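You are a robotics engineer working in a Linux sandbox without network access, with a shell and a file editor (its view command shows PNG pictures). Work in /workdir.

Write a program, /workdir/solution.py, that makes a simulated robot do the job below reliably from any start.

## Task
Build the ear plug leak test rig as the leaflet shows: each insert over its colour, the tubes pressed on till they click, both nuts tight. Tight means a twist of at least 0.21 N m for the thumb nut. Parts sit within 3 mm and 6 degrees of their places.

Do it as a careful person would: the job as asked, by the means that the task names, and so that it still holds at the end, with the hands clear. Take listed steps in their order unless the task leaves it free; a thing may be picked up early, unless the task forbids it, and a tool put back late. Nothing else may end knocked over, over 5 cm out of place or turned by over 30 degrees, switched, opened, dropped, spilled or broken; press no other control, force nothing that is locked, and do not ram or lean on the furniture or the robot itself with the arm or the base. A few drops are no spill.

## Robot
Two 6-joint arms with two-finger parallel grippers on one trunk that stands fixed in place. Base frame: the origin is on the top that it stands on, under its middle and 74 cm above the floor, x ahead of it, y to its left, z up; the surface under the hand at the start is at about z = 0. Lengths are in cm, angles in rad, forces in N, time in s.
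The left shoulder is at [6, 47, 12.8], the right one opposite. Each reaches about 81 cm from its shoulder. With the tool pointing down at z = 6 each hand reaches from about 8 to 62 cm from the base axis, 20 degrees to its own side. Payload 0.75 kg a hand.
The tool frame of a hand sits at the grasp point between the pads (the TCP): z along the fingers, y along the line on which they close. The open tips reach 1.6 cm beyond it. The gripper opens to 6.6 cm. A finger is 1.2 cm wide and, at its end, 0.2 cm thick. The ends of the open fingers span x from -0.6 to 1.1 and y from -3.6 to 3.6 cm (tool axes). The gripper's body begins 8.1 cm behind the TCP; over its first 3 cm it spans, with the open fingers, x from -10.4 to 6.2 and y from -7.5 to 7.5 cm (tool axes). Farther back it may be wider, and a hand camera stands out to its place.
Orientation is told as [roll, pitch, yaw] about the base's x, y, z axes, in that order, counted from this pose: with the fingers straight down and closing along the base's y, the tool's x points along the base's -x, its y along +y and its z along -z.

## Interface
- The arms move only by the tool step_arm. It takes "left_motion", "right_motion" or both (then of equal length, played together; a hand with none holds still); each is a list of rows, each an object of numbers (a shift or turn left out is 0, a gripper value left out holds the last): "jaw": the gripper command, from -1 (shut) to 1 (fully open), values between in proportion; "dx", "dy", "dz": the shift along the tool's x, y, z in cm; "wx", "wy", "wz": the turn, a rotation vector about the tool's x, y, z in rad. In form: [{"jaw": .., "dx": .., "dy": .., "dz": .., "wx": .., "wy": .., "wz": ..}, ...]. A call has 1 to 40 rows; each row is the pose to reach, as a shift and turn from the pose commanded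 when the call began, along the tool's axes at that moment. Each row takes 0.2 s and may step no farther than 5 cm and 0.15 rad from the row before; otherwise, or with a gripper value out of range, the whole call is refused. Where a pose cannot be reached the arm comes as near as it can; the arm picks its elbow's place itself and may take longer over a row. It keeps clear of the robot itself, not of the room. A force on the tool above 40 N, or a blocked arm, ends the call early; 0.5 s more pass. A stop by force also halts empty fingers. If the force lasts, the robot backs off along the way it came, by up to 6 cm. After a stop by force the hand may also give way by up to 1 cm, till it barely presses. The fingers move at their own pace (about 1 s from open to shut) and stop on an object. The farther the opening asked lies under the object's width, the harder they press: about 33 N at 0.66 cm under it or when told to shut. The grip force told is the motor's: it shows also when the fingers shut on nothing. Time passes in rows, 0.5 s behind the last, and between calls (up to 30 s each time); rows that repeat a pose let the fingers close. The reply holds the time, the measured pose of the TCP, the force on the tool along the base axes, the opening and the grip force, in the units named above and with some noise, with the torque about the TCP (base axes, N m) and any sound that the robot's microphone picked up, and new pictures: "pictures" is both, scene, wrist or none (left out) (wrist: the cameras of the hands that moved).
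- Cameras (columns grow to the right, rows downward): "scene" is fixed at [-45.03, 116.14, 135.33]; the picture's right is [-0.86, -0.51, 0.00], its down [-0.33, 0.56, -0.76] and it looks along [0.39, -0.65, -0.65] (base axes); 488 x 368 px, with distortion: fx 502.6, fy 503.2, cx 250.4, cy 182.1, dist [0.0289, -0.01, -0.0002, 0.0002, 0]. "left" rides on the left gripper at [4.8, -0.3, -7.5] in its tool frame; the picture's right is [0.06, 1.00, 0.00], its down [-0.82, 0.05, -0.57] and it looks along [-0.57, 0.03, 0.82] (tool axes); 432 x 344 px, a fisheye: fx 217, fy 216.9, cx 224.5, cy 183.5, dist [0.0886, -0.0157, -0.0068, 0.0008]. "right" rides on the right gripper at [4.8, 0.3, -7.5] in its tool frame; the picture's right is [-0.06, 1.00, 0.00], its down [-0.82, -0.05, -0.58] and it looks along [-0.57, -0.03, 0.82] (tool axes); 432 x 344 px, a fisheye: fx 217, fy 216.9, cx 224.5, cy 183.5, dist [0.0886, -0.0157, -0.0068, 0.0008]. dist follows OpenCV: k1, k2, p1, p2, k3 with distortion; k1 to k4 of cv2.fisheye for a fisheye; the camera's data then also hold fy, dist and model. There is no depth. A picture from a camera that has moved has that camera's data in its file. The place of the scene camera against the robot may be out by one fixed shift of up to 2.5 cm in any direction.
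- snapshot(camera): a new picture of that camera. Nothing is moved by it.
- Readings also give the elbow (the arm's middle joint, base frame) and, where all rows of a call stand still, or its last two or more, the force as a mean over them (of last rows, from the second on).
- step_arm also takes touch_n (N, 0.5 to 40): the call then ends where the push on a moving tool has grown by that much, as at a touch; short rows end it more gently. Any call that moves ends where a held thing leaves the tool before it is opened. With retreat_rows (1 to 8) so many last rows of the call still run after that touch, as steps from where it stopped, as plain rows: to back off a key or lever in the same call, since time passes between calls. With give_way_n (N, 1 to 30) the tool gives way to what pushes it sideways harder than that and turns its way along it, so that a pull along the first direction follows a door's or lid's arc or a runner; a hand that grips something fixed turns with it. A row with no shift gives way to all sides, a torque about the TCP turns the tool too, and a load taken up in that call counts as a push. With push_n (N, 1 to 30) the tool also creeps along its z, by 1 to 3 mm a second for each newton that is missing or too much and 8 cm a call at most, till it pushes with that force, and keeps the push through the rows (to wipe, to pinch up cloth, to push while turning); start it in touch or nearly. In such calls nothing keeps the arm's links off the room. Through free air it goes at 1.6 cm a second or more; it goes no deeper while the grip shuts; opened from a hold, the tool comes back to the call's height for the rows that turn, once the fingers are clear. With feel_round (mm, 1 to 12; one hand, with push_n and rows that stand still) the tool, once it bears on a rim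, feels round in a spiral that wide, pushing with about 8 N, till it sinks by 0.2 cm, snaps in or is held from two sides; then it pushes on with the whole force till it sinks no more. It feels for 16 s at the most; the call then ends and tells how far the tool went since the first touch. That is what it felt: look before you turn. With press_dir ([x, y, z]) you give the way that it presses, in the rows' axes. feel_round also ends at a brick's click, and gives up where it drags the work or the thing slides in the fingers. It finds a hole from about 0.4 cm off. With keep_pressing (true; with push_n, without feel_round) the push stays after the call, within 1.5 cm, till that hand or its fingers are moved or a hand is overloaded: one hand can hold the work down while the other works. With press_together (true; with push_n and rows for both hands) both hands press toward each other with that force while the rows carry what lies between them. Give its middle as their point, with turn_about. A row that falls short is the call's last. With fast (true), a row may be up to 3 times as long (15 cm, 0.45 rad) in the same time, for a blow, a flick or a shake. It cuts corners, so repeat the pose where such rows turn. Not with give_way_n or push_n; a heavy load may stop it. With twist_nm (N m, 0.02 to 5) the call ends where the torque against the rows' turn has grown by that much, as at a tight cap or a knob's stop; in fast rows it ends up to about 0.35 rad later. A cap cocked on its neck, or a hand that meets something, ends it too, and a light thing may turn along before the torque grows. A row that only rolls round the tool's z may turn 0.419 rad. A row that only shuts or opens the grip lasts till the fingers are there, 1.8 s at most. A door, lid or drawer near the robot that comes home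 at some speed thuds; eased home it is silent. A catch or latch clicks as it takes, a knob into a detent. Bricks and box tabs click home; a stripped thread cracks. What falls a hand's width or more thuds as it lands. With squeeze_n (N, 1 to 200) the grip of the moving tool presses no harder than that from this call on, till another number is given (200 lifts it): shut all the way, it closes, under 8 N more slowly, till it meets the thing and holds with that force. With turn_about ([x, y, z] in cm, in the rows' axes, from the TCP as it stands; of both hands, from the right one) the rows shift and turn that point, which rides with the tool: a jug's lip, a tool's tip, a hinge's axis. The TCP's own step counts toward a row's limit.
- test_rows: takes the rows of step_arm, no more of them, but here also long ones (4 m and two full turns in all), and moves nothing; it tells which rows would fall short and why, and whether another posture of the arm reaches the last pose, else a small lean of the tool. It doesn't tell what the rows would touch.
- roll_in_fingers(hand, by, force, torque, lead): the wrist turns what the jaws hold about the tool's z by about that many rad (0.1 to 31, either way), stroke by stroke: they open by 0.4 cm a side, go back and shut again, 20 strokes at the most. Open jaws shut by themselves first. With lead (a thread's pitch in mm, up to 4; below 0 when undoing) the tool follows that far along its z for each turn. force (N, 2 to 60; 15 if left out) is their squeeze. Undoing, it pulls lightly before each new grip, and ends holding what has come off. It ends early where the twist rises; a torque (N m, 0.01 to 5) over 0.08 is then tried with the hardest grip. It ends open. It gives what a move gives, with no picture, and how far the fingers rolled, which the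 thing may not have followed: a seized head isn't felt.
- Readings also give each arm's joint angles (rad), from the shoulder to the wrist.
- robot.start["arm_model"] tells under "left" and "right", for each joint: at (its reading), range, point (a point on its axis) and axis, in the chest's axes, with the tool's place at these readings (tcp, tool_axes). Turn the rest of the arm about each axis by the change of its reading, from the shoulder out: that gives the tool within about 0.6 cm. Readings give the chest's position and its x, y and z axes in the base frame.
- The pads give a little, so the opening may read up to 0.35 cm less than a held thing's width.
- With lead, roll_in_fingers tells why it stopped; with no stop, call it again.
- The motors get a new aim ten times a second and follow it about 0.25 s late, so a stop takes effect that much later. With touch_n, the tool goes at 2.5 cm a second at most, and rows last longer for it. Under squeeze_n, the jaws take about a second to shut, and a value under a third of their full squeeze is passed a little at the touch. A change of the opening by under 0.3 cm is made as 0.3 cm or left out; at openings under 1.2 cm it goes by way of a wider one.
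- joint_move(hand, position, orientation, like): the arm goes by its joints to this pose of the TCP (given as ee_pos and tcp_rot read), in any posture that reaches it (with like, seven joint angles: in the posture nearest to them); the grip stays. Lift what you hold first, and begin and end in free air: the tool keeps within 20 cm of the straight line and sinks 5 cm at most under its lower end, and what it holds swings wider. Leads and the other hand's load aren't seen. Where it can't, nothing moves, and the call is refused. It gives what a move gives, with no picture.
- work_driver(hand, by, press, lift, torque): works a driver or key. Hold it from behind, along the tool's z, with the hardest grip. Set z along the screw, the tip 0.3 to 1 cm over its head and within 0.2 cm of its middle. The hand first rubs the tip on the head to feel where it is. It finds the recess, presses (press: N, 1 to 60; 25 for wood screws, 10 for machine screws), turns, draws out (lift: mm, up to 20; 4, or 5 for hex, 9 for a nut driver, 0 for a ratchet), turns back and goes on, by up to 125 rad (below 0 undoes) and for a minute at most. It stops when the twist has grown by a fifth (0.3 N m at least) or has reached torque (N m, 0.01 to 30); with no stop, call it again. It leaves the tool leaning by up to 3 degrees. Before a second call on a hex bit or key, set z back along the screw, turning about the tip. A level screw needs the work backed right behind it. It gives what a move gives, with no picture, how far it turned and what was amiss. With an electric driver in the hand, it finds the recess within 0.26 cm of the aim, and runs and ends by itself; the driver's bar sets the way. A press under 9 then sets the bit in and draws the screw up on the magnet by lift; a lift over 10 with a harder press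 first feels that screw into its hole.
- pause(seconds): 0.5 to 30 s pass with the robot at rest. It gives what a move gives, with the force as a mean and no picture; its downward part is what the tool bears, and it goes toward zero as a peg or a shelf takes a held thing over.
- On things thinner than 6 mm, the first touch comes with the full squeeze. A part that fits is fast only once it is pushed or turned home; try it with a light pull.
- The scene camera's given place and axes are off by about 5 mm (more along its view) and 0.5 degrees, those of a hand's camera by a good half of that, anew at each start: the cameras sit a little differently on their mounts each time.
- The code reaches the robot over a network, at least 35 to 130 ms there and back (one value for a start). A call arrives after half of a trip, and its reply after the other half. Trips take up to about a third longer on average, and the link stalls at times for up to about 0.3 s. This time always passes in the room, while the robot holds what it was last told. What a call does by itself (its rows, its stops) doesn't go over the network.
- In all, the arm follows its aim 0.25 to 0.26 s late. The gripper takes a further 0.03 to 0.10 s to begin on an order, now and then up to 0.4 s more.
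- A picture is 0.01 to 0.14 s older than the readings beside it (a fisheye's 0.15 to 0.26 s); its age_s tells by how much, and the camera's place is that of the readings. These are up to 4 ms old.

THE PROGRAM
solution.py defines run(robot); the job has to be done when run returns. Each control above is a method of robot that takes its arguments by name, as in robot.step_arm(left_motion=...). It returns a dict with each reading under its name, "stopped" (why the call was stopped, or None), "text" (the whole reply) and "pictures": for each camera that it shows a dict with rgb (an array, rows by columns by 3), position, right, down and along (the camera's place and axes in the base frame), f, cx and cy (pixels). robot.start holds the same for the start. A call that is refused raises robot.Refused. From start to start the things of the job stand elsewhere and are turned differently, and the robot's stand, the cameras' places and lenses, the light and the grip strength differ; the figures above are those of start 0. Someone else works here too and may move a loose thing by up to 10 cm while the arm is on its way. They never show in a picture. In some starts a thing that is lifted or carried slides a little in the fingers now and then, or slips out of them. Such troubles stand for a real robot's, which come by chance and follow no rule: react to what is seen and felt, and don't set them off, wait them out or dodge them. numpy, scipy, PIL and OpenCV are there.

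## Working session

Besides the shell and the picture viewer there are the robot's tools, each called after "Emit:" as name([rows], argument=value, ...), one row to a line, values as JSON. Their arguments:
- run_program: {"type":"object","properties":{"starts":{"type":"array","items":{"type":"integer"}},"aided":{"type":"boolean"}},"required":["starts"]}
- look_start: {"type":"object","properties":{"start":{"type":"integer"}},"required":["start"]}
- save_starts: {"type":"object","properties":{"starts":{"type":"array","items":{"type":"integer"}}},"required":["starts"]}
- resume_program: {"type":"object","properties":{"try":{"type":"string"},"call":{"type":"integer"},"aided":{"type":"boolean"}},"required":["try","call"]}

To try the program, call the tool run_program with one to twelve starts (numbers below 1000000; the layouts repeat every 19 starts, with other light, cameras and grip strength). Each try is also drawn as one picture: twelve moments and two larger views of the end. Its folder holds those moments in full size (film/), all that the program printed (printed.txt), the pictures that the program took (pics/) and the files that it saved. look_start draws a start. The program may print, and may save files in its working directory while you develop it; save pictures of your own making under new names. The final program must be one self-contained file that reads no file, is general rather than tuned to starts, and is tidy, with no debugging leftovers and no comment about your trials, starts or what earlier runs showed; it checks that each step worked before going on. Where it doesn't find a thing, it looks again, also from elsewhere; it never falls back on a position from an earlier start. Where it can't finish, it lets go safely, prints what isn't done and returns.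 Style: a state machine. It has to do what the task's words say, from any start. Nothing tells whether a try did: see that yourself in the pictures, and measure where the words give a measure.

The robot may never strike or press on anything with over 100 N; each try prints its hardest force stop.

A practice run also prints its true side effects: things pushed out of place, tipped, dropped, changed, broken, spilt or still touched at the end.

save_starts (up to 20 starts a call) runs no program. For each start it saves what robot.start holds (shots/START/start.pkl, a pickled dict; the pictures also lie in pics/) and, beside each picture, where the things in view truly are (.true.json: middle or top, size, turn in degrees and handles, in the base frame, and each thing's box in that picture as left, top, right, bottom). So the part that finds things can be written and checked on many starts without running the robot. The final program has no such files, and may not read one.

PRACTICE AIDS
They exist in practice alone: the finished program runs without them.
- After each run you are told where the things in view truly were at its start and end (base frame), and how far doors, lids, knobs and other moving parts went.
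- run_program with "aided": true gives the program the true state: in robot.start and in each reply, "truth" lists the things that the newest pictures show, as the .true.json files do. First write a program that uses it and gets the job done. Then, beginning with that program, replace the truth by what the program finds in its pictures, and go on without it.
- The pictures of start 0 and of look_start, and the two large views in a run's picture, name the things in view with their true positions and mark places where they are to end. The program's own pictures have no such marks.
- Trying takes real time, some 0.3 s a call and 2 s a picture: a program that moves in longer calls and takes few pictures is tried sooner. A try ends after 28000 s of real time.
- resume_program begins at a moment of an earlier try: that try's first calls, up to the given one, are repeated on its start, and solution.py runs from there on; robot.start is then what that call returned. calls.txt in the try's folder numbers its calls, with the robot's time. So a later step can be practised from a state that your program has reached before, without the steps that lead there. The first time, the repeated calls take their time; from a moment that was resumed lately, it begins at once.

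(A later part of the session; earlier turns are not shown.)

Emit:
resume_program(try="091_start181", call=496, aided=true)

```text
start 181: the program ran to its end; ended at 1239 s after 13 calls; force stops 0; side effects: leak nut1 is still touched; picture: runs/096_start181/film.png
truly, at the start (base frame, cm): leak rig base middle [28.8, 0.0, 9.5], turned -92.0 degrees; drip tray middle [13.6, -12.1, 1.3], turned 61.0 degrees; deck plate middle [31.0, 19.8, 0.5], turned -7.0 degrees; canal insert middle [20.7, -23.8, 2.2], turned 100.0 degrees; canal insert middle [20.2, -29.7, 2.2], turned -89.0 degrees; canal insert middle [9.5, 1.7, 2.2], turned -158.0 degrees; clamp bar middle [37.6, -29.2, 0.6], turned 1.0 degrees; water tube middle [17.7, 2.9, 1.5], turned 107.0 degrees; water tube middle [11.3, -26.9, 1.5], turned -68.0 degrees; water tube middle [41.1, -1.6, 1.5], turned -14.0 degrees; thumb nut middle [16.2, 9.2, 0.8], turned -164.0 degrees; thumb nut middle [33.8, 30.0, 0.8], turned -112.0 degrees; leak rig leaflet middle [55.4, -4.0, 13.3], turned -90.0 degrees
truly, at the end (base frame, cm): leak rig base middle [28.8, 0.0, 9.5], turned -92.0 degrees; drip tray middle [28.6, 0.0, 2.9], turned 88.0 degrees; deck plate middle [28.8, 0.0, 6.1], turned -92.0 degrees; canal insert middle [29.0, 5.2, 7.8], turned 77.0 degrees; canal insert middle [28.8, 0.0, 7.8], turned -173.0 degrees; canal insert middle [28.7, -5.2, 7.8], turned -113.0 degrees; clamp bar middle [28.9, 0.0, 16.4], turned 88.0 degrees; water tube middle [28.7, -5.2, 11.8], turned -168.0 degrees; water tube middle [29.0, 5.2, 11.8], turned 26.0 degrees; water tube middle [28.8, 0.0, 11.8], turned -123.0 degrees; thumb nut middle [16.2, 9.2, 0.8], turned -164.0 degrees; thumb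 nut middle [29.1, 9.8, 18.4], turned -74.0 degrees; leak rig leaflet middle [55.4, -4.0, 13.3], turned -90.0 degrees
[29.81, 10.49, 19.65] [-0.4, 0.2, -0.5] [-0.02, 0.07, -0.03] 2.9 9.5 [('base', [28.8, 0.0, 9.5], 0, -92.0), (' bar', [28.9, 0.0, 16.4], 0, 88.0), ('tube', [28.8, 0.0, 11.8], 0, -123.0), (' nut', [29.1, 9.8, 18.5], 0, -136.0)] 
[29.8, 10.48, 19.64] [-0.6, -0.9, 0.4] [-0.02, -0.05, 0.04] 2.88 9.6 [('base', [28.8, 0.0, 9.5], 0, -92.0), (' bar', [28.9, 0.0, 16.4], 0, 88.0), ('tube', [28.8, 0.0, 11.8], 0, -123.0), (' nut', [29.1, 9.8, 18.5], 0, 174.0)] 
[29.79, 10.5, 19.62] [2.2, -3.0, 3.3] [0.12, 0.04, 0.07] 2.85 10.2 [('base', [28.8, 0.0, 9.5], 0, -92.0), (' bar', [28.9, 0.0, 16.4], 0, 88.0), ('tube', [28.8, 0.0, 11.8], 0, -123.0), (' nut', [29.1, 9.8, 18.5], 0, 125.0)] 
[29.8, 10.52, 19.62] [1.4, -1.9, -0.6] [0.1, 0.06, 0.03] 2.83 9.5 [('base', [28.8, 0.0, 9.5], 0, -92.0), (' bar', [28.9, 0.0, 16.4], 0, 88.0), ('tube', [28.8, 0.0, 11.8], 0, -123.0), (' nut', [29.1, 9.8, 18.4], 0, 75.0)] 
[29.84, 10.54, 19.62] [1.7, -0.7, 0.4] [0.16, 0.09, 0.04] 2.83 9.9 [('base', [28.8, 0.0, 9.5], 0, -92.0), (' bar', [28.9, 0.0, 16.4], 0, 88.0), ('tube', [28.8, 0.0, 11.8], 0, -123.0), (' nut', [29.1, 9.8, 18.4], 0, 27.0)] 
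[29.86, 10.5, 19.61] [1.2, -2.0, -0.4] [0.06, -0.04, 0.03] 2.83 10.0 [('base', [28.8, 0.0, 9.5], 0, -92.0), (' bar', [28.9, 0.0, 16.4], 0, 88.0), ('tube', [28.8, 0.0, 11.8], 0, -123.0), (' nut', [29.1, 9.8, 18.4], 0, -23.0)] 
[29.82, 10.46, 19.57] [1.0, -1.5, 1.1] [0.17, -0.03, 0.04] 2.83 9.7 [('base', [28.8, 0.0, 9.5], 0, -92.0), (' bar', [28.9, 0.0, 16.4], 0, 88.0), ('tube', [28.8, 0.0, 11.8], 0, -123.0), (' nut', [29.1, 9.8, 18.4], 0, -74.0)]
```

```bash
cd /workdir && cat > solution.py <<'E'
def show(r, robot):
    s = robot.snapshot(camera="scene")
    out = []
    for t in s.get("truth", []):
        if t["name"] in ("thumb nut", "clamp bar") and t["centre"][2] > 5 or t["name"] == "water tube" and abs(t["centre"][1]) < 2:
            out.append((t["centre"], t["tilt"], t["yaw"]))
    print(r["left_ee_pos"], r["left_force"], r["left_torque"], r["left_gripper_width"], out, r["text"][r["text"].find("heard"):][:60] if "heard" in r["text"] else "")

def run(robot):
    for k in range(7):
        r = robot.step_arm(left_motion=[dict(wz=(-1) ** k * 5 / 17 * i) for i in range(1, 18)])
        show(r, robot)
E
```

```text
(no output)
```

Emit:
resume_program(try="091_start181", call=496, aided=true)

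```text
start 181: the program ran to its end; ended at 1259 s after 14 calls; force stops 0; side effects: leak nut1 is still touched; picture: runs/097_start181/film.png
truly, at the start (base frame, cm): leak rig base middle [28.8, 0.0, 9.5], turned -92.0 degrees; drip tray middle [13.6, -12.1, 1.3], turned 61.0 degrees; deck plate middle [31.0, 19.8, 0.5], turned -7.0 degrees; canal insert middle [20.7, -23.8, 2.2], turned 100.0 degrees; canal insert middle [20.2, -29.7, 2.2], turned -89.0 degrees; canal insert middle [9.5, 1.7, 2.2], turned -158.0 degrees; clamp bar middle [37.6, -29.2, 0.6], turned 1.0 degrees; water tube middle [17.7, 2.9, 1.5], turned 107.0 degrees; water tube middle [11.3, -26.9, 1.5], turned -68.0 degrees; water tube middle [41.1, -1.6, 1.5], turned -14.0 degrees; thumb nut middle [16.2, 9.2, 0.8], turned -164.0 degrees; thumb nut middle [33.8, 30.0, 0.8], turned -112.0 degrees; leak rig leaflet middle [55.4, -4.0, 13.3], turned -90.0 degrees
truly, at the end (base frame, cm): leak rig base middle [28.8, 0.1, 9.5], turned -92.0 degrees; drip tray middle [28.6, 0.0, 2.9], turned 88.0 degrees; deck plate middle [28.8, 0.1, 6.1], turned -92.0 degrees; canal insert middle [29.0, 5.3, 7.8], turned 77.0 degrees; canal insert middle [28.8, 0.1, 7.8], turned -173.0 degrees; canal insert middle [28.7, -5.1, 7.8], turned -113.0 degrees; clamp bar middle [28.9, 0.1, 16.4], turned 88.0 degrees; water tube middle [28.7, -5.1, 11.8], turned -168.0 degrees; water tube middle [29.0, 5.3, 11.8], turned 26.0 degrees; water tube middle [28.8, 0.1, 11.8], turned -123.0 degrees; thumb nut middle [16.2, 9.2, 0.8], turned -164.0 degrees; thumb nut middle [29.1, 9.9, 18.4], turned -55.0 degrees; leak rig leaflet middle [55.4, -4.0, 13.3], turned -90.0 degrees
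[29.82, 10.47, 19.62] [0.8, -3.2, 1.2] [0.21, 0.03, 0.05] 2.83 [([28.9, 0.0, 16.4], 0, 88.0), ([28.8, 0.0, 11.8], 0, -123.0), ([29.1, 9.8, 18.4], 0, -57.0)] 
[29.78, 10.44, 19.71] [0.0, -0.8, 0.5] [0.01, 0.0, 0.0] 2.83 [([28.9, 0.0, 16.4], 0, 88.0), ([28.8, 0.0, 11.8], 0, -123.0), ([29.1, 9.8, 18.5], 0, -131.0)] 
[29.78, 10.49, 19.63] [1.3, -1.6, -0.2] [0.2, 0.0, 0.07] 2.83 [([28.9, 0.0, 16.4], 0, 89.0), ([28.8, 0.0, 11.8], 0, -123.0), ([29.1, 9.9, 18.4], 0, -56.0)] 
[29.77, 10.48, 19.69] [-0.8, 0.8, 0.3] [-0.05, -0.01, -0.02] 2.83 [([28.9, 0.0, 16.4], 0, 89.0), ([28.8, 0.0, 11.8], 0, -123.0), ([29.1, 9.9, 18.5], 0, -131.0)] 
[29.78, 10.51, 19.64] [-1.0, -2.1, -0.2] [0.23, 0.05, 0.05] 2.83 [([28.8, 0.0, 16.4], 0, 89.0), ([28.8, 0.0, 11.8], 0, -123.0), ([29.0, 9.9, 18.4], 0, -56.0)] 
[29.72, 10.51, 19.72] [-0.9, 1.6, 0.4] [0.03, -0.01, 0.01] 2.83 [([28.8, 0.0, 16.4], 0, 89.0), ([28.8, 0.0, 11.8], 0, -123.0), ([29.0, 9.9, 18.5], 0, -130.0)] 
[29.84, 10.56, 19.63] [0.4, -1.4, 0.9] [0.14, 0.03, 0.03] 2.83 [([28.9, 0.1, 16.4], 0, 88.0), ([28.8, 0.1, 11.8], 0, -123.0), ([29.1, 9.9, 18.4], 0, -55.0)]
```

```bash
cd /workdir && python dev/build.py >/dev/null; md5sum solution.py; sed -n 60,292p src/70_planning.py
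```

```text
a565726f614f65eb7de0b782fa22c2fb  solution.py
    cost: float

    def tool(self, pose):
        return pose @ self.symmetry @ self.grip


class Space:
    """The distance to the nearest obstacle on a grid, and ways for the arms through it."""

    LOW, HIGH, STEP, CAP = np.array([-24.0, -62.0, -1.0]), np.array([68.0, 62.0, 62.0]), 0.5, 7.0

    def __init__(self, bodies):
        self.posts = [apply(body.pose, POST_CORES) for body in bodies if body.kind == "base"]  # too thin for the grid
        self.field = np.full(np.rint((self.HIGH - self.LOW) / self.STEP).astype(int), self.CAP, np.float32)
        for body in FIXTURES + bodies:
            extent = apply(body.pose, body.shape.skin)
            first = np.maximum((extent.min(0) - self.CAP - 2 - self.LOW) / self.STEP, 0).astype(int)
            last = np.minimum((extent.max(0) + self.CAP + 2 - self.LOW) / self.STEP, self.field.shape).astype(int)
            window = tuple(slice(a, max(a, b)) for a, b in zip(first, last))
            cells = np.moveaxis(np.mgrid[window], 0, -1)
            gaps = body.shape.distance(apply(inv(body.pose), self.LOW + self.STEP * cells.reshape(-1, 3)))
            self.field[window] = np.minimum(self.field[window], gaps.reshape(cells.shape[:3]))

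    def gap(self, points):
        index = np.moveaxis((points - self.LOW) / self.STEP, -1, 0)
        return np.minimum(map_coordinates(self.field, index, order=1, mode="nearest"),
                          np.minimum(self.HIGH[0] - points[..., 0], self.HIGH[1] - abs(points[..., 1])))

    def clearance(self, arm, joints, opening, load=None, over_table=True):
        """The least gap round the hand, the forearm, the elbow and a load (points in the tool's frame)."""
        links = arm.true_links(joints)
        hand, tips = apply(links[-1], HAND_SKIN), apply(links[-1], fingers(opening).reshape(-1, 3))
        forearm = np.linspace(links[2, :3, 3], links[3, :3, 3], 8)
        low = np.vstack([hand, tips] + ([] if load is None else [apply(links[-1], load)]))
        table = low[:, 2].min() - UNSEEN if over_table else hand[:, 2].min()
        wall = self.HIGH[1] - abs(apply(links[1], UPPER_ARM * (0, 0, 1))[1]) - 8.0
        posts = [norm(np.maximum(abs(apply(inv(links[-1]), cores)[:, None] - HAND_MIDDLES) - HAND_HALVES, 0)).min() - 0.45
                 for cores in self.posts]
        return min(self.gap(low).min(), np.minimum(self.gap(forearm), forearm[:, 2]).min() - 3.2, table, wall, *posts)

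    def way_out(self, points):
        """A small level shift that frees a part from what it lies against."""
        shifts = np.vstack([np.zeros(3), ring(0.7, 12), ring(1.4, 12)])
        gaps = self.gap(points + shifts[:, None]).min(1)
        return shifts[np.argmax(np.minimum(gaps, 1.2) - 0.2 * norm(shifts))]

    def way_up(self, arm, tool, opening, load=None, rise=LIFT, least=0.3):
        """The upright way from the tool's pose into free air, rise high at least: (height, joints, cost), or None."""
        tightest, strain = self.CAP, 0
        for height in np.r_[0, np.arange(1.0, rise, 1.5), np.arange(rise, 24, 1.5)]:
            joints = arm.joints_for(shift(z=height) @ tool)
            if joints is None:
                return None
            tightest = min(tightest, self.clearance(arm, joints, opening, over_table=False))
            if tightest < least:
                return None
            strain = max(strain, 0.75 - joints[2], 0.5 - joints[4], (abs(joints[[3, 5]]) - (1.3, 2.5)).max())
            if height >= rise and self.clearance(arm, joints, opening, load) >= FREE_AIR:
                cost = 1.0 / min(tightest, 2.5) + 2 * strain + 0.02 * height + 0.1 * abs(joints[5]) + 0.1 * abs(joints[3])
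                return height, joints, cost
        return None

    def station(self, arm, kind, pose, grip, symmetry, rise, least=0.3, carried=True):
        """The station for this grip on a part at the pose, or None."""
        tool, opening = pose @ symmetry @ grip, open_for(kind)
        level = abs(tool[2, 1]) < (0.5 if SHAPES[kind].boxes else 0.135)
        if not (level and from_above(tool)) or apply(tool, fingers(opening))[..., 2].min() < -0.2:
            return None
        load = apply(inv(symmetry @ grip), SHAPES[kind].skin) if carried else None
        way = self.way_up(arm, tool, opening, load, rise, least)
        return way and Station(arm, grip, symmetry, *way)

    def best_station(self, arm, kind, pose, grip, rise, **options):
        stations = (self.station(arm, kind, pose, grip, symmetry, rise, **options) for symmetry in SYMMETRIES[kind])
        return min(filter(None, stations), key=lambda station: station.cost, default=None)

    def stations(self, arms, kind, pose, rise, grips, **options):
        """The best station for each arm and grip that has one."""
        found = {}
        for arm, (cost, grip) in itertools.product(arms, grips):
            station = self.best_station(arm, kind, pose, grip, rise, **options)
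            if station:
                station.cost += cost / 2
                found[arm, id(grip)] = station
        return found

    def reaches(self, arms, part):
        """Whether some grip takes the part with room to spare."""
        return any(self.station(arm, part.kind, part.pose, grip, symmetry, LIFT, least=0.6)
                   for _, grip in GRIPS[part.kind] for arm in arms for symmetry in SYMMETRIES[part.kind])

    @staticmethod
    def direct(picks, drops):
        """The cheapest pair of stations with the same arm and grip: (cost, pick, drop)."""
        pairs = [(pick.cost + drops[key].cost, pick, drops[key]) for key, pick in picks.items() if key in drops]
        return min(pairs, key=lambda pair: pair[0], default=(np.inf, None, None))

    def free_spots(self, kind, rests, arms):
        """Poses on the table that are handy for these arms, the roomiest first."""
        spots = []
        for x, y, rest in itertools.product(range(8, 46, 2), range(-30, 31, 2), rests):
            pose = shift(x, y) @ rest
            room = self.gap(apply(pose, SHAPES[kind].skin[::3])).min()
            strain = sum(max(norm(arm.shoulder[:2] - (x, y)) - 42, 0) for arm in arms)
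            if room > 1.2:
                spots.append((12 / min(room, 6) + 0.2 * strain + 0.02 * abs(x - 20), pose))
        return [pose for _, pose in sorted(spots, key=lambda spot: spot[0])[:150]]

    def leg(self, kind, stations, pose):
        """The cheapest of the stations together with one of the same grip at the pose: (cost, that station, this one)."""
        return min(((station.cost + other.cost, station, other) for station in stations[:4]
                    if (other := self.best_station(station.arm, kind, pose, station.grip, LIFT))),
                   key=lambda option: option[0], default=None)

    def relay(self, kind, picks, drops):
        """A spot on the table for the part, as nearly upright as it can be turned, and if possible one from which
        it can go on to the rig or be righted: (pick, drop at the spot, its pose there)."""
        def usable(stations, arm):
            return sorted((station for station in stations.values() if station.arm is arm and
                           any(from_above(rests[0] @ symmetry @ station.grip) for symmetry in SYMMETRIES[kind])),
                          key=lambda station: station.cost)

        upright = resting_poses(kind)[0][0]
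        righting = {(arm, id(grip)): Station(arm, grip, np.eye(4), 0, None, 10 + cost)
                    for arm, _ in drops for cost, grip in GRIPS[kind] if from_above(upright @ grip)}
        for rests in resting_poses(kind):
            options = []
            for giver, taker in itertools.product(*[dict.fromkeys(arm for arm, _ in ends) for ends in (picks, drops or picks)]):
                givers, takers, served = usable(picks, giver), usable(drops, taker) or usable(righting, taker), 0
                for pose in self.free_spots(kind, rests, [giver, taker]) if givers else []:
                    if served < 6 and (first := self.leg(kind, givers, pose)):
                        second = self.leg(kind, takers, pose)
                        options.append((first[0] + (second[0] if second else 100), first[1], first[2], pose))
                        served += second is not None or not takers
            if options:
                return min(options, key=lambda option: option[0])[1:]
        raise Setback("there is no spot to set the part down")

    def shove(self, arms, part, with_part):
        """How to push a part into the open, or over if it stands on edge: (arm, joints above, start, shift), or None."""
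        skin, ways = apply(part.pose, part.shape.skin), []
        middle = np.r_[part.centre[:2], 0.6 * skin[:, 2].max()]
        for way in ring(1.0, 16):
            room = self.gap(skin + np.outer(np.arange(SHOVE), way)[:, None]).min(1)
            behind = ((middle - skin[abs(np.cross(skin - middle, way)[:, 2]) < 1.2]) @ way).max()
            if room.min() > min(room[0], 0.5) - 0.15:
                strain = min(norm(arm.shoulder - middle - SHOVE * way) for arm in arms)
                ways.append((0.3 * behind + 0.1 * strain - min(room[-1], 4), way, middle - behind * way))
        for _, way, touch in sorted(ways, key=lambda option: option[0]):
            options = []
            for arm, yaw, pitch, gap in itertools.product(arms, np.arange(12) * np.pi / 6, (-0.5, 0, 0.5), (1.3, 2.8)):
                start = pointing_down(touch - gap * way, yaw, pitch) @ shift(*-FINGERTIP)
                if (down := with_part.way_up(arm, start, POKER)) and all(
                        self.way_up(arm, shift(*way * far) @ start, POKER) for far in (2, 4, SHOVE + gap - 1)):
                    options.append((down[2], arm, down[1], start, way * (SHOVE + gap - 1)))
            if options:
                return min(options, key=lambda option: option[0])[1:]
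        return None

    def headroom(self, arm, opening, load):
        """How far the hand has to rise to be in free air, or else to have the most room."""
        tool, best, most = arm.tool(arm.joints), 0, -np.inf
        for height in range(24):
            joints = arm.joints_for(shift(z=height) @ tool, margin=0)
            if joints is None or most >= FREE_AIR:
                break
            if (room := self.clearance(arm, joints, opening, load)) > most:
                best, most = height, room
        return best

    def lookouts(self, arm, target, load, lowest):
        """Joints from which the camera has the target in sight, from different sides, the easiest first."""
        found, bearing = [], (0, -0.2, 1) if load is None else (0.7, -0.45, 1)  # clear of the fingers and the load
        for yaw in np.arange(12) * np.pi / 6:
            for rise, pitch in ((0, -0.25), (6, -0.25), (0, 0.15), (6, 0.15), (12, -0.1), (9, 0.4)):
                tool = pointing_down((0, 0, 0), yaw, pitch)
                camera = tool @ arm.mount()
                ray = camera[:3, :3] @ bearing
                eye = target - ray * (lowest + rise - target[2]) / -ray[2]
                joints = arm.joints_for(shift(*eye - camera[:3, 3]) @ tool, margin=0.15)
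                if (joints is not None and self.gap(np.linspace(target, eye, 16)[4:]).min() > 0.5
                        and self.clearance(arm, joints, FULL_OPENING, load) > FREE_AIR + 1):
                    found.append((0.1 * rise + abs(joints - arm.joints) @ (1, 1, 1, 0.5, 0.5, 0.3), joints))
                    break
        return sorted(found, key=lambda lookout: lookout[0])

    def passable(self, arm, start, goal, opening, load, margin):
        reach = abs(goal - start) @ (60, 60, 50, 25, 27, 13) + 1e-6
        share = 0.0
        while share < 1:
            spare = self.clearance(arm, start + share * (goal - start), opening, load) - margin
            if spare < 0:
                return False
            share += (1.5 * spare + 1.0) / reach
        return True

    def route(self, arm, start, goal, opening, load=None):
        """Joint waypoints from start to goal, by a road map whose legs are checked as they are needed."""
        rooms = [self.clearance(arm, joints, opening, load) for joints in (start, goal)]
        ends = [min(FREE_AIR - 0.2, 0.8 * room - 0.1, room - 0.1) for room in rooms]
        nodes, rng, checked = [start, goal], np.random.default_rng(0), {}
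        for size in (2, 30, 90):
            for _ in range(40 * size):
                if len(nodes) >= size:
                    break
                share = rng.choice([0, 1, rng.random()])
                near = arm.tool(start + share * (goal - start) + rng.normal(size=6) * 0.004 * size * rng.random())
                offset = rng.normal(size=3) * (0.2 * size * rng.random(), 0.2 * size * rng.random(), 0)
                joints = arm.joints_for(shift(*offset + (0, 0, rng.uniform(0, max(28 - near[2, 3], 3)))) @ near)
                if joints is not None and self.clearance(arm, joints, opening, load) > FREE_AIR + 0.5:
                    nodes.append(joints)
            scaled = np.array(nodes) * (45, 45, 35, 15, 15, 6)
            lengths = norm(scaled[:, None] - scaled) + 3.0
            while True:
                for leg, free in checked.items():
                    lengths[leg] = lengths[leg[::-1]] = lengths[leg] if free else np.inf
                before = dijkstra(lengths, indices=1, return_predecessors=True)[1]
                if before[0] < 0:
                    break
                way = [0]
                while way[-1] != 1:
                    way.append(before[way[-1]])
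                for a, b in zip(way, way[1:]):
                    if (a, b) not in checked:
                        margin = min([FREE_AIR] + [ends[k] for k in (a, b) if k < 2])
                        checked[a, b] = self.passable(arm, nodes[a], nodes[b], opening, load, margin)
                    if not checked[a, b]:
                        break
                else:
                    return [nodes[k] for k in way[1:]]
        raise Setback("there is no free way for the arm")
```

```bash
cd /workdir && sed -n 1,215p src/50_world.py; cat dev/x20.py; cat dev/dbg.py | head -90
```

```text
# ------------------------------------------------------------------------------------- world

@dataclass(eq=False)
class Body:
    kind: str
    tone: str
    pose: np.ndarray
    seat: np.ndarray = None  # its pose on the base, once it is part of the rig
    fallen: bool = False     # it may lie on something else
    sightings: list = field(default_factory=list)  # (arm, joints, mount, fit) since it last moved

    def __post_init__(self):
        self.shape = SHAPES[self.kind]

    @property
    def centre(self):
        return apply(self.pose, self.shape.skin.mean(0))

    def freedom(self):
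        """How far it may be from its reckoned pose: turns about the x, y and z of the table, and shifts along them."""
        lean = 1.0 if self.fallen and self.kind not in TIPPED else 1e-5
        return lean, lean, 1.0, 30, 30, 30 if self.fallen else 1e-5

    def settle(self):
        """Takes a fallen thing to rest on the bare table, unless it shows to lie higher."""
        pose, rest, skin = self.pose, RESTING[self.kind][0], self.shape.skin
        if self.kind not in TIPPED:
            x, y = (self.pose @ inv(rest))[:2, 0]
            pose = shift(*self.centre[:2]) @ turn(z=np.arctan2(y, x)) @ rest
        pose = shift(z=-apply(pose, skin)[:, 2].min()) @ pose
        if (apply(self.pose, skin) - apply(pose, skin))[:, 2].max() < 0.6:
            self.pose, self.fallen = pose, False

    def evidence(self):
        return sum(fit.count * (fit.matched - 0.25) for *_, fit in self.sightings)

    def is_near(self, pose):
        """Whether the pose lies within 3 mm and 6 degrees of this one."""
        swing = untwist(inv(self.pose) @ pose)[:3 if self.shape.boxes else 2]
        return norm(apply(pose, self.shape.skin.mean(0)) - self.centre) < 0.3 and norm(swing) < 0.1


# How each thing lies on the table: its pose from the middle of its footprint, and that footprint.
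LYING_TUBE = shift(x=-4.0, z=1.55) @ turn(y=np.pi / 2)
LEANING_LEAFLET = shift(y=-4.0, z=0.53) @ turn(x=np.pi / 3)
RESTING = {"leaflet": (LEANING_LEAFLET, 42.0, 8.0), "deck": (np.eye(4), 22.4, 5.0), "bar": (np.eye(4), 22.4, 4.0),
           "tray": (np.eye(4), 15.6, 4.4), "tube": (LYING_TUBE, 8.0, 3.2), "insert": (np.eye(4), 3.4, 3.4),
           "nut": (np.eye(4), 2.6, 2.6)}
# The same for things that have fallen so that they stand on edge or on end.
UPENDED = {"deck": (shift(y=0.5, z=2.5) @ turn(x=np.pi / 2), 22.4, 2.4), "tube": (np.eye(4), 3.4, 3.4),
           "bar": (shift(y=0.6, z=2.0) @ turn(x=np.pi / 2), 22.4, 2.2)}
TIPPED = {"insert": (53, 90, 122.5), "nut": (90, 180)}  # the other tilts at which a part comes to rest, in degrees
INVENTORY = [(kind, "grey") for kind in ("leaflet", "deck", "bar", "tray", "tube", "tube", "tube")]
INVENTORY += [("insert", colour) for colour in LABELS] + [("nut", "brass")] * 2
# What belongs to the robot and stands on the table: the trunk and the feet of the arms.
FIXTURES = [Body("trunk", "grey", np.eye(4))] + [Body("foot", "grey", shift(6.0, y)) for y in (-47.0, 47.0)]
CELL = 0.4
GRID = np.stack(np.meshgrid(np.arange(-16, 68, CELL), np.arange(-64, 64, CELL), [1.0]), -1)[:, :, 0]


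def resting_poses(kind):
    """For each way in which a thing can lie, the usual one first: the poses about the origin that differ."""
    rest, length, width = RESTING[kind]
    ways = [[turn(z=yaw) @ rest for yaw in np.arange(1 if length == width else 8) * np.pi / 8]]
    for tilt in TIPPED.get(kind, ()):
        skin = apply(turn(y=np.radians(tilt)), SHAPES[kind].skin)
        rest = shift(-skin[:, 0].mean(), 0, -skin[:, 2].min()) @ turn(y=np.radians(tilt))
        ways.append([turn(z=yaw) @ rest for yaw in np.arange(1 if tilt == 180 else 8) * np.pi / 4])
    return ways


class TopView:
    """Several views merged into a plan of the table, to find things by their footprints."""

    def __init__(self, views, tall):
        cells = GRID.reshape(-1, 3)
        self.votes = {name: np.zeros(len(cells)) for name in [*TONES, "dark", "all"]}
        for view in views:
            camera = view.camera()
            local = apply(inv(camera), cells)
            pixels = view.project(local)
            seen = (local[:, 2] > 0) & view.pick(view.clear, pixels) & (norm(local) < 2.2 * camera[2, 3])
            for body in tall:
                eye = apply(inv(body.pose), camera[:3, 3])
                seen[seen] = ~body.shape.hides(eye, apply(inv(body.pose), cells[seen]), grow=0.5)
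            weight = seen * (camera[2, 3] / norm(local)) ** 4
            tones = view.pick(view.tones, pixels)
            for name, index in TONE_INDEX.items():
                self.votes[name] += weight * (tones == index)
            self.votes["dark"] += weight * (tones == TONE_INDEX["grey"]) * (view.pick(view.colour, pixels)[:, 2] < -0.3)
            self.votes["all"] += weight
        self.known = self.votes["all"] > 0

    def erase(self, body):
        self.known &= body.shape.distance(apply(inv(body.pose), GRID.reshape(-1, 3))) > 0.8

    def candidates(self, kind, tone, count, rest, length, width):
        """The likeliest poses of a thing that rests in the given way, best first."""
        votes = {"bar": self.votes["dark"], "deck": self.votes["grey"] - self.votes["dark"]}.get(kind, self.votes[tone])
        share = (self.known * votes / (self.votes["all"] + 1e-9)).reshape(GRID.shape[:2]).astype(np.float32)
        known = self.known.reshape(share.shape).astype(np.float32)
        reach = int((np.hypot(length, width) / 2 + 2.5) / CELL)
        x, y = np.meshgrid(*[CELL * np.arange(-reach, reach + 1)] * 2)
        yaws = [0.0] if length == width else np.arange(-np.pi, 0, 2.0 / max(length, 15))
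        best, best_yaw = np.zeros(share.shape), np.zeros(share.shape)
        for yaw in yaws:
            along, across = x * np.cos(yaw) + y * np.sin(yaw), y * np.cos(yaw) - x * np.sin(yaw)
            outside = np.maximum(abs(along) - length / 2, abs(across) - width / 2)
            border = (outside > 0.3) & (outside < 1.8) & ((across < 0) | (kind != "leaflet"))
            inner, outer = ((zone / zone.sum()).astype(np.float32) for zone in (outside < 0, border))
            blur = [cv2.filter2D(layer, -1, zone, borderType=cv2.BORDER_CONSTANT)
                    for layer, zone in ((share, inner), (known, inner), (share, outer), (known, outer))]
            score = blur[0] / np.maximum(blur[1], 0.75) - blur[2] / np.maximum(blur[3], 0.5)
            best_yaw[score > best] = yaw
            best = np.maximum(best, score)
        for _ in range(count):
            cell = np.unravel_index(best.argmax(), best.shape)
            if best[cell] < (0.12 if tone == "brass" else 0.4):  # brass glares white from straight above
                return
            yield shift(*GRID[cell][:2]) @ turn(z=best_yaw[cell]) @ rest
            best[norm(GRID - GRID[cell]) < 0.3 * length + 2] = 0


class World:
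    """Where the things are, and the calibration of both arms, from all the pictures so far."""

    def __init__(self, arms):
        self.arms = arms
        self.base = None
        self.bodies = []   # the base and every part that is not in a hand
        self.retired = []  # things as they lay before they moved: these still calibrate
        self.unfound = list(INVENTORY)
        self.last_seen = {}

    def loose(self, kind, tone):
        return [body for body in self.bodies if (body.kind, body.tone) == (kind, tone) and body.seat is None]

    def seated(self, kind, seat):
        """The part of this kind that stands at the seat, or None."""
        return next((body for body in self.bodies
                     if body.kind == kind and body.seat is not None and norm((body.seat - seat)[:2, 3]) < 1), None)

    def fitter(self, view, body, doubt=0.4, tilt=0.015, camera=None):
        """The fitter for a standing thing near its known pose."""
        to_camera = inv(view.camera() if camera is None else camera)
        blockers = [(other.shape, to_camera @ other.pose) for other in self.bodies if other is not body] + view.loads
        yaw = min(1.5 * doubt / np.ptp(body.shape.skin, axis=0).max(), 0.3)
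        axes = to_camera @ shift(*body.centre[:2], body.pose[2, 3])
        sigma = (tilt, tilt, yaw, doubt, doubt, min(doubt, 0.3 + 10 * tilt))
        return Fitter(view, body.shape, body.tone, to_camera @ body.pose, axes, sigma, blockers)

    def note(self, view, body, fit):
        body.sightings.append((view.arm, view.joints, view.mount, fit))

    def forget(self, body):
        """The thing has moved or may have: its earlier sightings no longer place it."""
        if body.sightings:
            self.retired.append(copy.copy(body))
        body.sightings = []

    def solve(self, rounds=2):
        """Gauss-Newton over the calibration and the poses of all things seen on the table."""
        things = [body for body in self.bodies + self.retired if body.sightings]
        slot = {arm: 18 * k + np.arange(18) for k, arm in enumerate(self.arms)}
        size = 18 * len(self.arms)
        for _ in range(rounds):
            hessian = np.diag(np.hstack([CALIBRATION_SIGMA] * len(self.arms) + [body.freedom() for body in things]) ** -2)
            gradient = hessian @ np.r_[np.concatenate([arm.errors for arm in self.arms]), np.zeros(6 * len(things))]
            for k, body in enumerate(things):
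                to_body, sliding = adjoint(inv(body.pose)), adjoint(shift(*body.centre))
                for arm, joints, mount, fit in body.sightings:
                    camera, by_errors = arm.camera(joints, mount)
                    miss = untwist(inv(fit.pose) @ inv(camera) @ body.pose) - fit.target
                    jacobian = to_body @ np.hstack([-by_errors, sliding])
                    weighted = jacobian.T @ fit.information / (1 + miss @ fit.information @ miss / 16)
                    index = np.r_[slot[arm], size + 6 * k + np.arange(6)]
                    hessian[np.ix_(index, index)] += weighted @ jacobian
                    gradient[index] += weighted @ miss
            step = -np.linalg.solve(hessian, gradient)
            for arm in self.arms:
                arm.errors = arm.errors + step[slot[arm]]
            for body, move in zip(things, step[size:].reshape(-1, 6)):
                body.pose = shift(*body.centre) @ twist(move) @ shift(*-body.centre) @ body.pose
        self.move_rig(self.base.pose)

    def move_rig(self, pose):
        self.base.pose = pose
        for body in self.bodies:
            if body.seat is not None:
                body.pose = self.base.pose @ body.seat

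    @staticmethod
    def bases_from_labels(view):
        """The poses of the base that pairs of blue and green patches suggest."""
        camera = view.camera()
        cells = GRID.reshape(-1, 3) + (0, 0, BASE_TOP - 1.0)
        local = apply(inv(camera), cells)
        pixels = view.project(local)
        tones = np.where(view.pick(view.clear, pixels) & (norm(local) < 55), view.pick(view.tones, pixels), 0)
        spots = []
        for colour in ("blue", "green"):
            patches = (tones == TONE_INDEX[colour]).reshape(GRID.shape[:2]).astype(np.uint8)
            _, _, stats, middles = cv2.connectedComponentsWithStats(cv2.dilate(patches, np.ones((3, 3))))
            spots.append(GRID[0, 0, :2] + CELL * middles[1:][stats[1:, cv2.CC_STAT_AREA] > 25])
        return [shift(*(blue + green) / 2) @ turn(z=np.arctan2(*(green - blue)[::-1])) @ shift(y=-LABEL_Y)
                for blue, green in itertools.product(*spots) if abs(norm(green - blue) - 10.4) < 1.5]

    def find_base(self, views):
        """Locks on to the base by its labels, which gives the first calibration."""
        for view in views:
            for pose in self.bases_from_labels(view):
                fit = self.fitter(view, Body("base", "grey", pose), 0.5, 0.04).run(thorough=True)
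                if fit.good() and fit.count > 120 and fit.matched > 0.7:
                    if self.base is None:
                        self.base = Body("base", "grey", pose)
CASES=(('089_start168',114),('087_start167',62),('087_start168',61),('087_start169',60))
def run(robot):
    def miss(c):
        L=pickle.load(open('/workdir/runs/%s/log.pkl'%c[0],'rb'));r=L[c[1]-(61 if c[0][:3]=='089' else 0)][2]
        return abs(r['time']-robot.start['time'])+sum(norm(np.subtract(r[k],robot.start[k])) for k in ('left_ee_pos','right_ee_pos'))
    run,n=min(CASES,key=miss)
    b,st=Debug.resume(robot,'/workdir/runs/%s/state%03d.pkl'%(run,n))
    left=len(b.todo)
    drive(b,b.plan,lambda b,st:len(b.todo)<left or time.time()-b.t0>300,quiet=True)
def rd(a,name): return np.array(a.link.readings[f"{a.name}_{name}"])
Arm.read=rd
def overlay(b,view,name,extra=(),k=2):
    o=cv2.resize(view.lens['rgb'][...,::-1],None,fx=k,fy=k,interpolation=cv2.INTER_CUBIC);C=inv(view.camera())
    items=[(x.shape,C@x.pose,(0,0,255)) for x in b.world.bodies]+[(s,p,(255,0,255)) for s,p in list(view.loads)+list(extra)]
    for i,(s,p,col) in enumerate(items):
        f=Fitter(view,s,'grey',p,p,np.ones(6),[(a,c) for j,(a,c,_) in enumerate(items) if j!=i])
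        for u in f.edges(p).pixels: cv2.circle(o,tuple((((u+.5)*k-.5)*16).astype(int)),10,col,-1,cv2.LINE_AA,4)
    cv2.putText(o,name,(4,16),0,0.6,(0,255,255),1);cv2.imwrite(name+'.jpg',o)
_call=Link.call
def call(l,name,**k):
    r=_call(l,name,**k)
    if r['stopped'] or extra(r): print('   #%d %s'%(l.robot.n(),name),r['stopped'] or '',*extra(r))
    return r
Link.call=call
_straight=Arm.straight
def straight(a,pose,step,**k):
    _straight(a,pose,step,**k);M=a.tool(a.joints)
    if Debug.verbose: print('   #%d z %.2f err'%(a.link.robot.n(),pose[2,3]),((M-pose)[:3,3]*10).round(1),'F',a.read('force'),'w',a.opening)
Arm.straight=straight
_push=Arm.push
def push(a,pose,f0,f):
    c=a.link.clicked;_push(a,pose,f0,f)
    if Debug.pushes or c!=a.link.clicked: print('   push',f,((a.tool(a.joints)-pose)[:3,3]*10).round(1),a.read('force'),a.opening)
Arm.push=push
_turn=Builder.turn_nut
def turn_nut(b,angle,speed):
    _turn(b,angle,speed);print('%.2f'%b.arm.torque,end=' ')
Builder.turn_nut=turn_nut
def register():
    m=types.ModuleType(__name__);m.__dict__.update(globals());sys.modules[__name__]=m
class Debug(Builder):
    verbose=False;pushes=False
    def __init__(s,robot):
        s.spy=Spy(robot);super().__init__(s.spy);s.t0=time.time()
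    def n(s): return s.spy.n()
    def dump(s,state):
        register();keep=(s.spy,s.space,s.view);s.spy=s.link.robot=s.space=None
        if keep[2] is not None: s.view=copy.copy(s.view);s.view.slopes=s.view.colour=s.view.ridges=None
        try: pickle.dump((s,state,keep[0].n()),open('state%03d.pkl'%keep[0].n(),'wb'))
        finally: s.spy,s.space,s.view=keep;s.link.robot=s.spy
    @staticmethod
    def resume(robot,path):
        register();s,state,n=pickle.load(open(path,'rb'));s.spy=s.link.robot=Spy(robot);s.spy.first=n;s.t0=time.time()
        fresh=Builder(s.spy)
        if 'arm' not in s.__dict__: s.arm=s.pick.arm
        for k,v in fresh.__dict__.items(): s.__dict__.setdefault(k,v)
        for k,v in fresh.world.__dict__.items(): s.world.__dict__.setdefault(k,v)
        s.world.base.shape.pitch=0
        for x in s.world.bodies+s.world.retired+[s.part]:
            if x is not None and x.kind!="base": x.shape=SHAPES[x.kind]
        key=lambda x:(x.verb,x.kind,x.tone,round(x.seat[0,3],1));keys=[key(x) for x in STEPS];s.todo=[STEPS[keys.index(key(x))] if x.verb!='tighten' else STEPS[k-len(s.todo)] for k,x in enumerate(s.todo)]
        s.space=Space([x for x in s.world.bodies if x is not s.part])
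        if s.view is not None:
            v=s.view;w=View(v.arm,{**s.link.readings,'pictures':{v.arm.name:v.lens}});v.arm.mounts.pop();v.slopes,v.colour=w.slopes,w.colour;v.classify(s.table_colour)
        return s,getattr(s,state)
    def look(s):
        g=s.grip;P=s.world.base.pose if s.world.base else None;old=list(s.world.bodies)
        try: shown=super().look()
        finally: overlay(s,s.view,'v%03d'%s.n())
        d=untwist(inv(P)@s.world.base.pose)
        gd=None if g is None else untwist(g@inv(s.grip))*np.r_[[57.3]*3,[10]*3]
        print('   #%d look'%s.n(),''.join('B' if x.kind=='base' else x.kind[0] for x in shown),*(['base d %.1f %.1f %.1f'%(d[3]*10,d[4]*10,np.degrees(d[2]))] if norm(d[3:])>0.03 else []),*(['grip d',gd.round(1)] if g is not None and abs(gd).max()>0.8 else []),*(['UNSEEN'] if g is not None and not s.grip_seen else []),*(['miss',(s.misses()*[10,10,1]).round(2).tolist(),'Fz',s.arm.read('force')[2]] if g is not None and s.drop and norm(s.misses()[0,:2])<1 else []),*['GONE '+x.kind for x in old if x not in s.world.bodies])
        return shown
def drive(b,state,stop=lambda b,st:False,quiet=False):
    out=sys.stdout;notes=[]
    if quiet: sys.stdout=open('log.txt','w',buffering=1)
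    try:
        while state:
            b.dump(state.__name__)
            if stop(b,state): break
            print('#%d t%.0f/%.0f %s %s'%(b.n(),b.link.readings['time'],time.time()-b.t0,state.__name__,b.step if b.todo else ''),flush=True)
            st=state
            try: state=state()
            except Setback as e: notes.append('#%d %s %s: %s'%(b.n(),st.__name__,b.step.kind if b.todo else '',str(e)[:70]));print('SETBACK',end=' ');state=b.after(e);continue
            if state==b.approach or st==b.reroute: print('   ',b.drop.arm.name,b.part.centre,'cost %.1f %.1f'%(b.pick.cost,b.drop.cost),'tilt %.0f'%np.degrees(np.arctan2(-b.drop.grip[0,2],-b.drop.grip[2,2])),'h',b.pick.height,b.drop.height,'' if b.spot is None else b.spot[:2,3])
            if st==b.survey: print('   unfound',b.world.unfound)
    except Exception: print(traceback.format_exc()[-1200:]);notes.append(traceback.format_exc()[-500:])
    finally:
        b.spy.save();sys.stdout=out
        if quiet: print('left',len(b.todo),'real %.0f s'%(time.time()-b.t0));print('\n'.join([x for k,x in enumerate(notes) if k==0 or x.split(' ',1)[1]!=notes[k-1].split(' ',1)[1]][:14]))
def tilt_of(p): return np.degrees(np.arccos(np.clip(p[2,2],-1,1)))
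_recognise=World.recognise
def recognise(w,views,guess,**kw):
    T=[];_s=w.sight
    def sight(v,body,*a): T.append(body);return _s(v,body,*a)
    w.sight=sight
    try: r=_recognise(w,views,guess,**kw)
    finally: del w.sight
    if guess.fallen:
```

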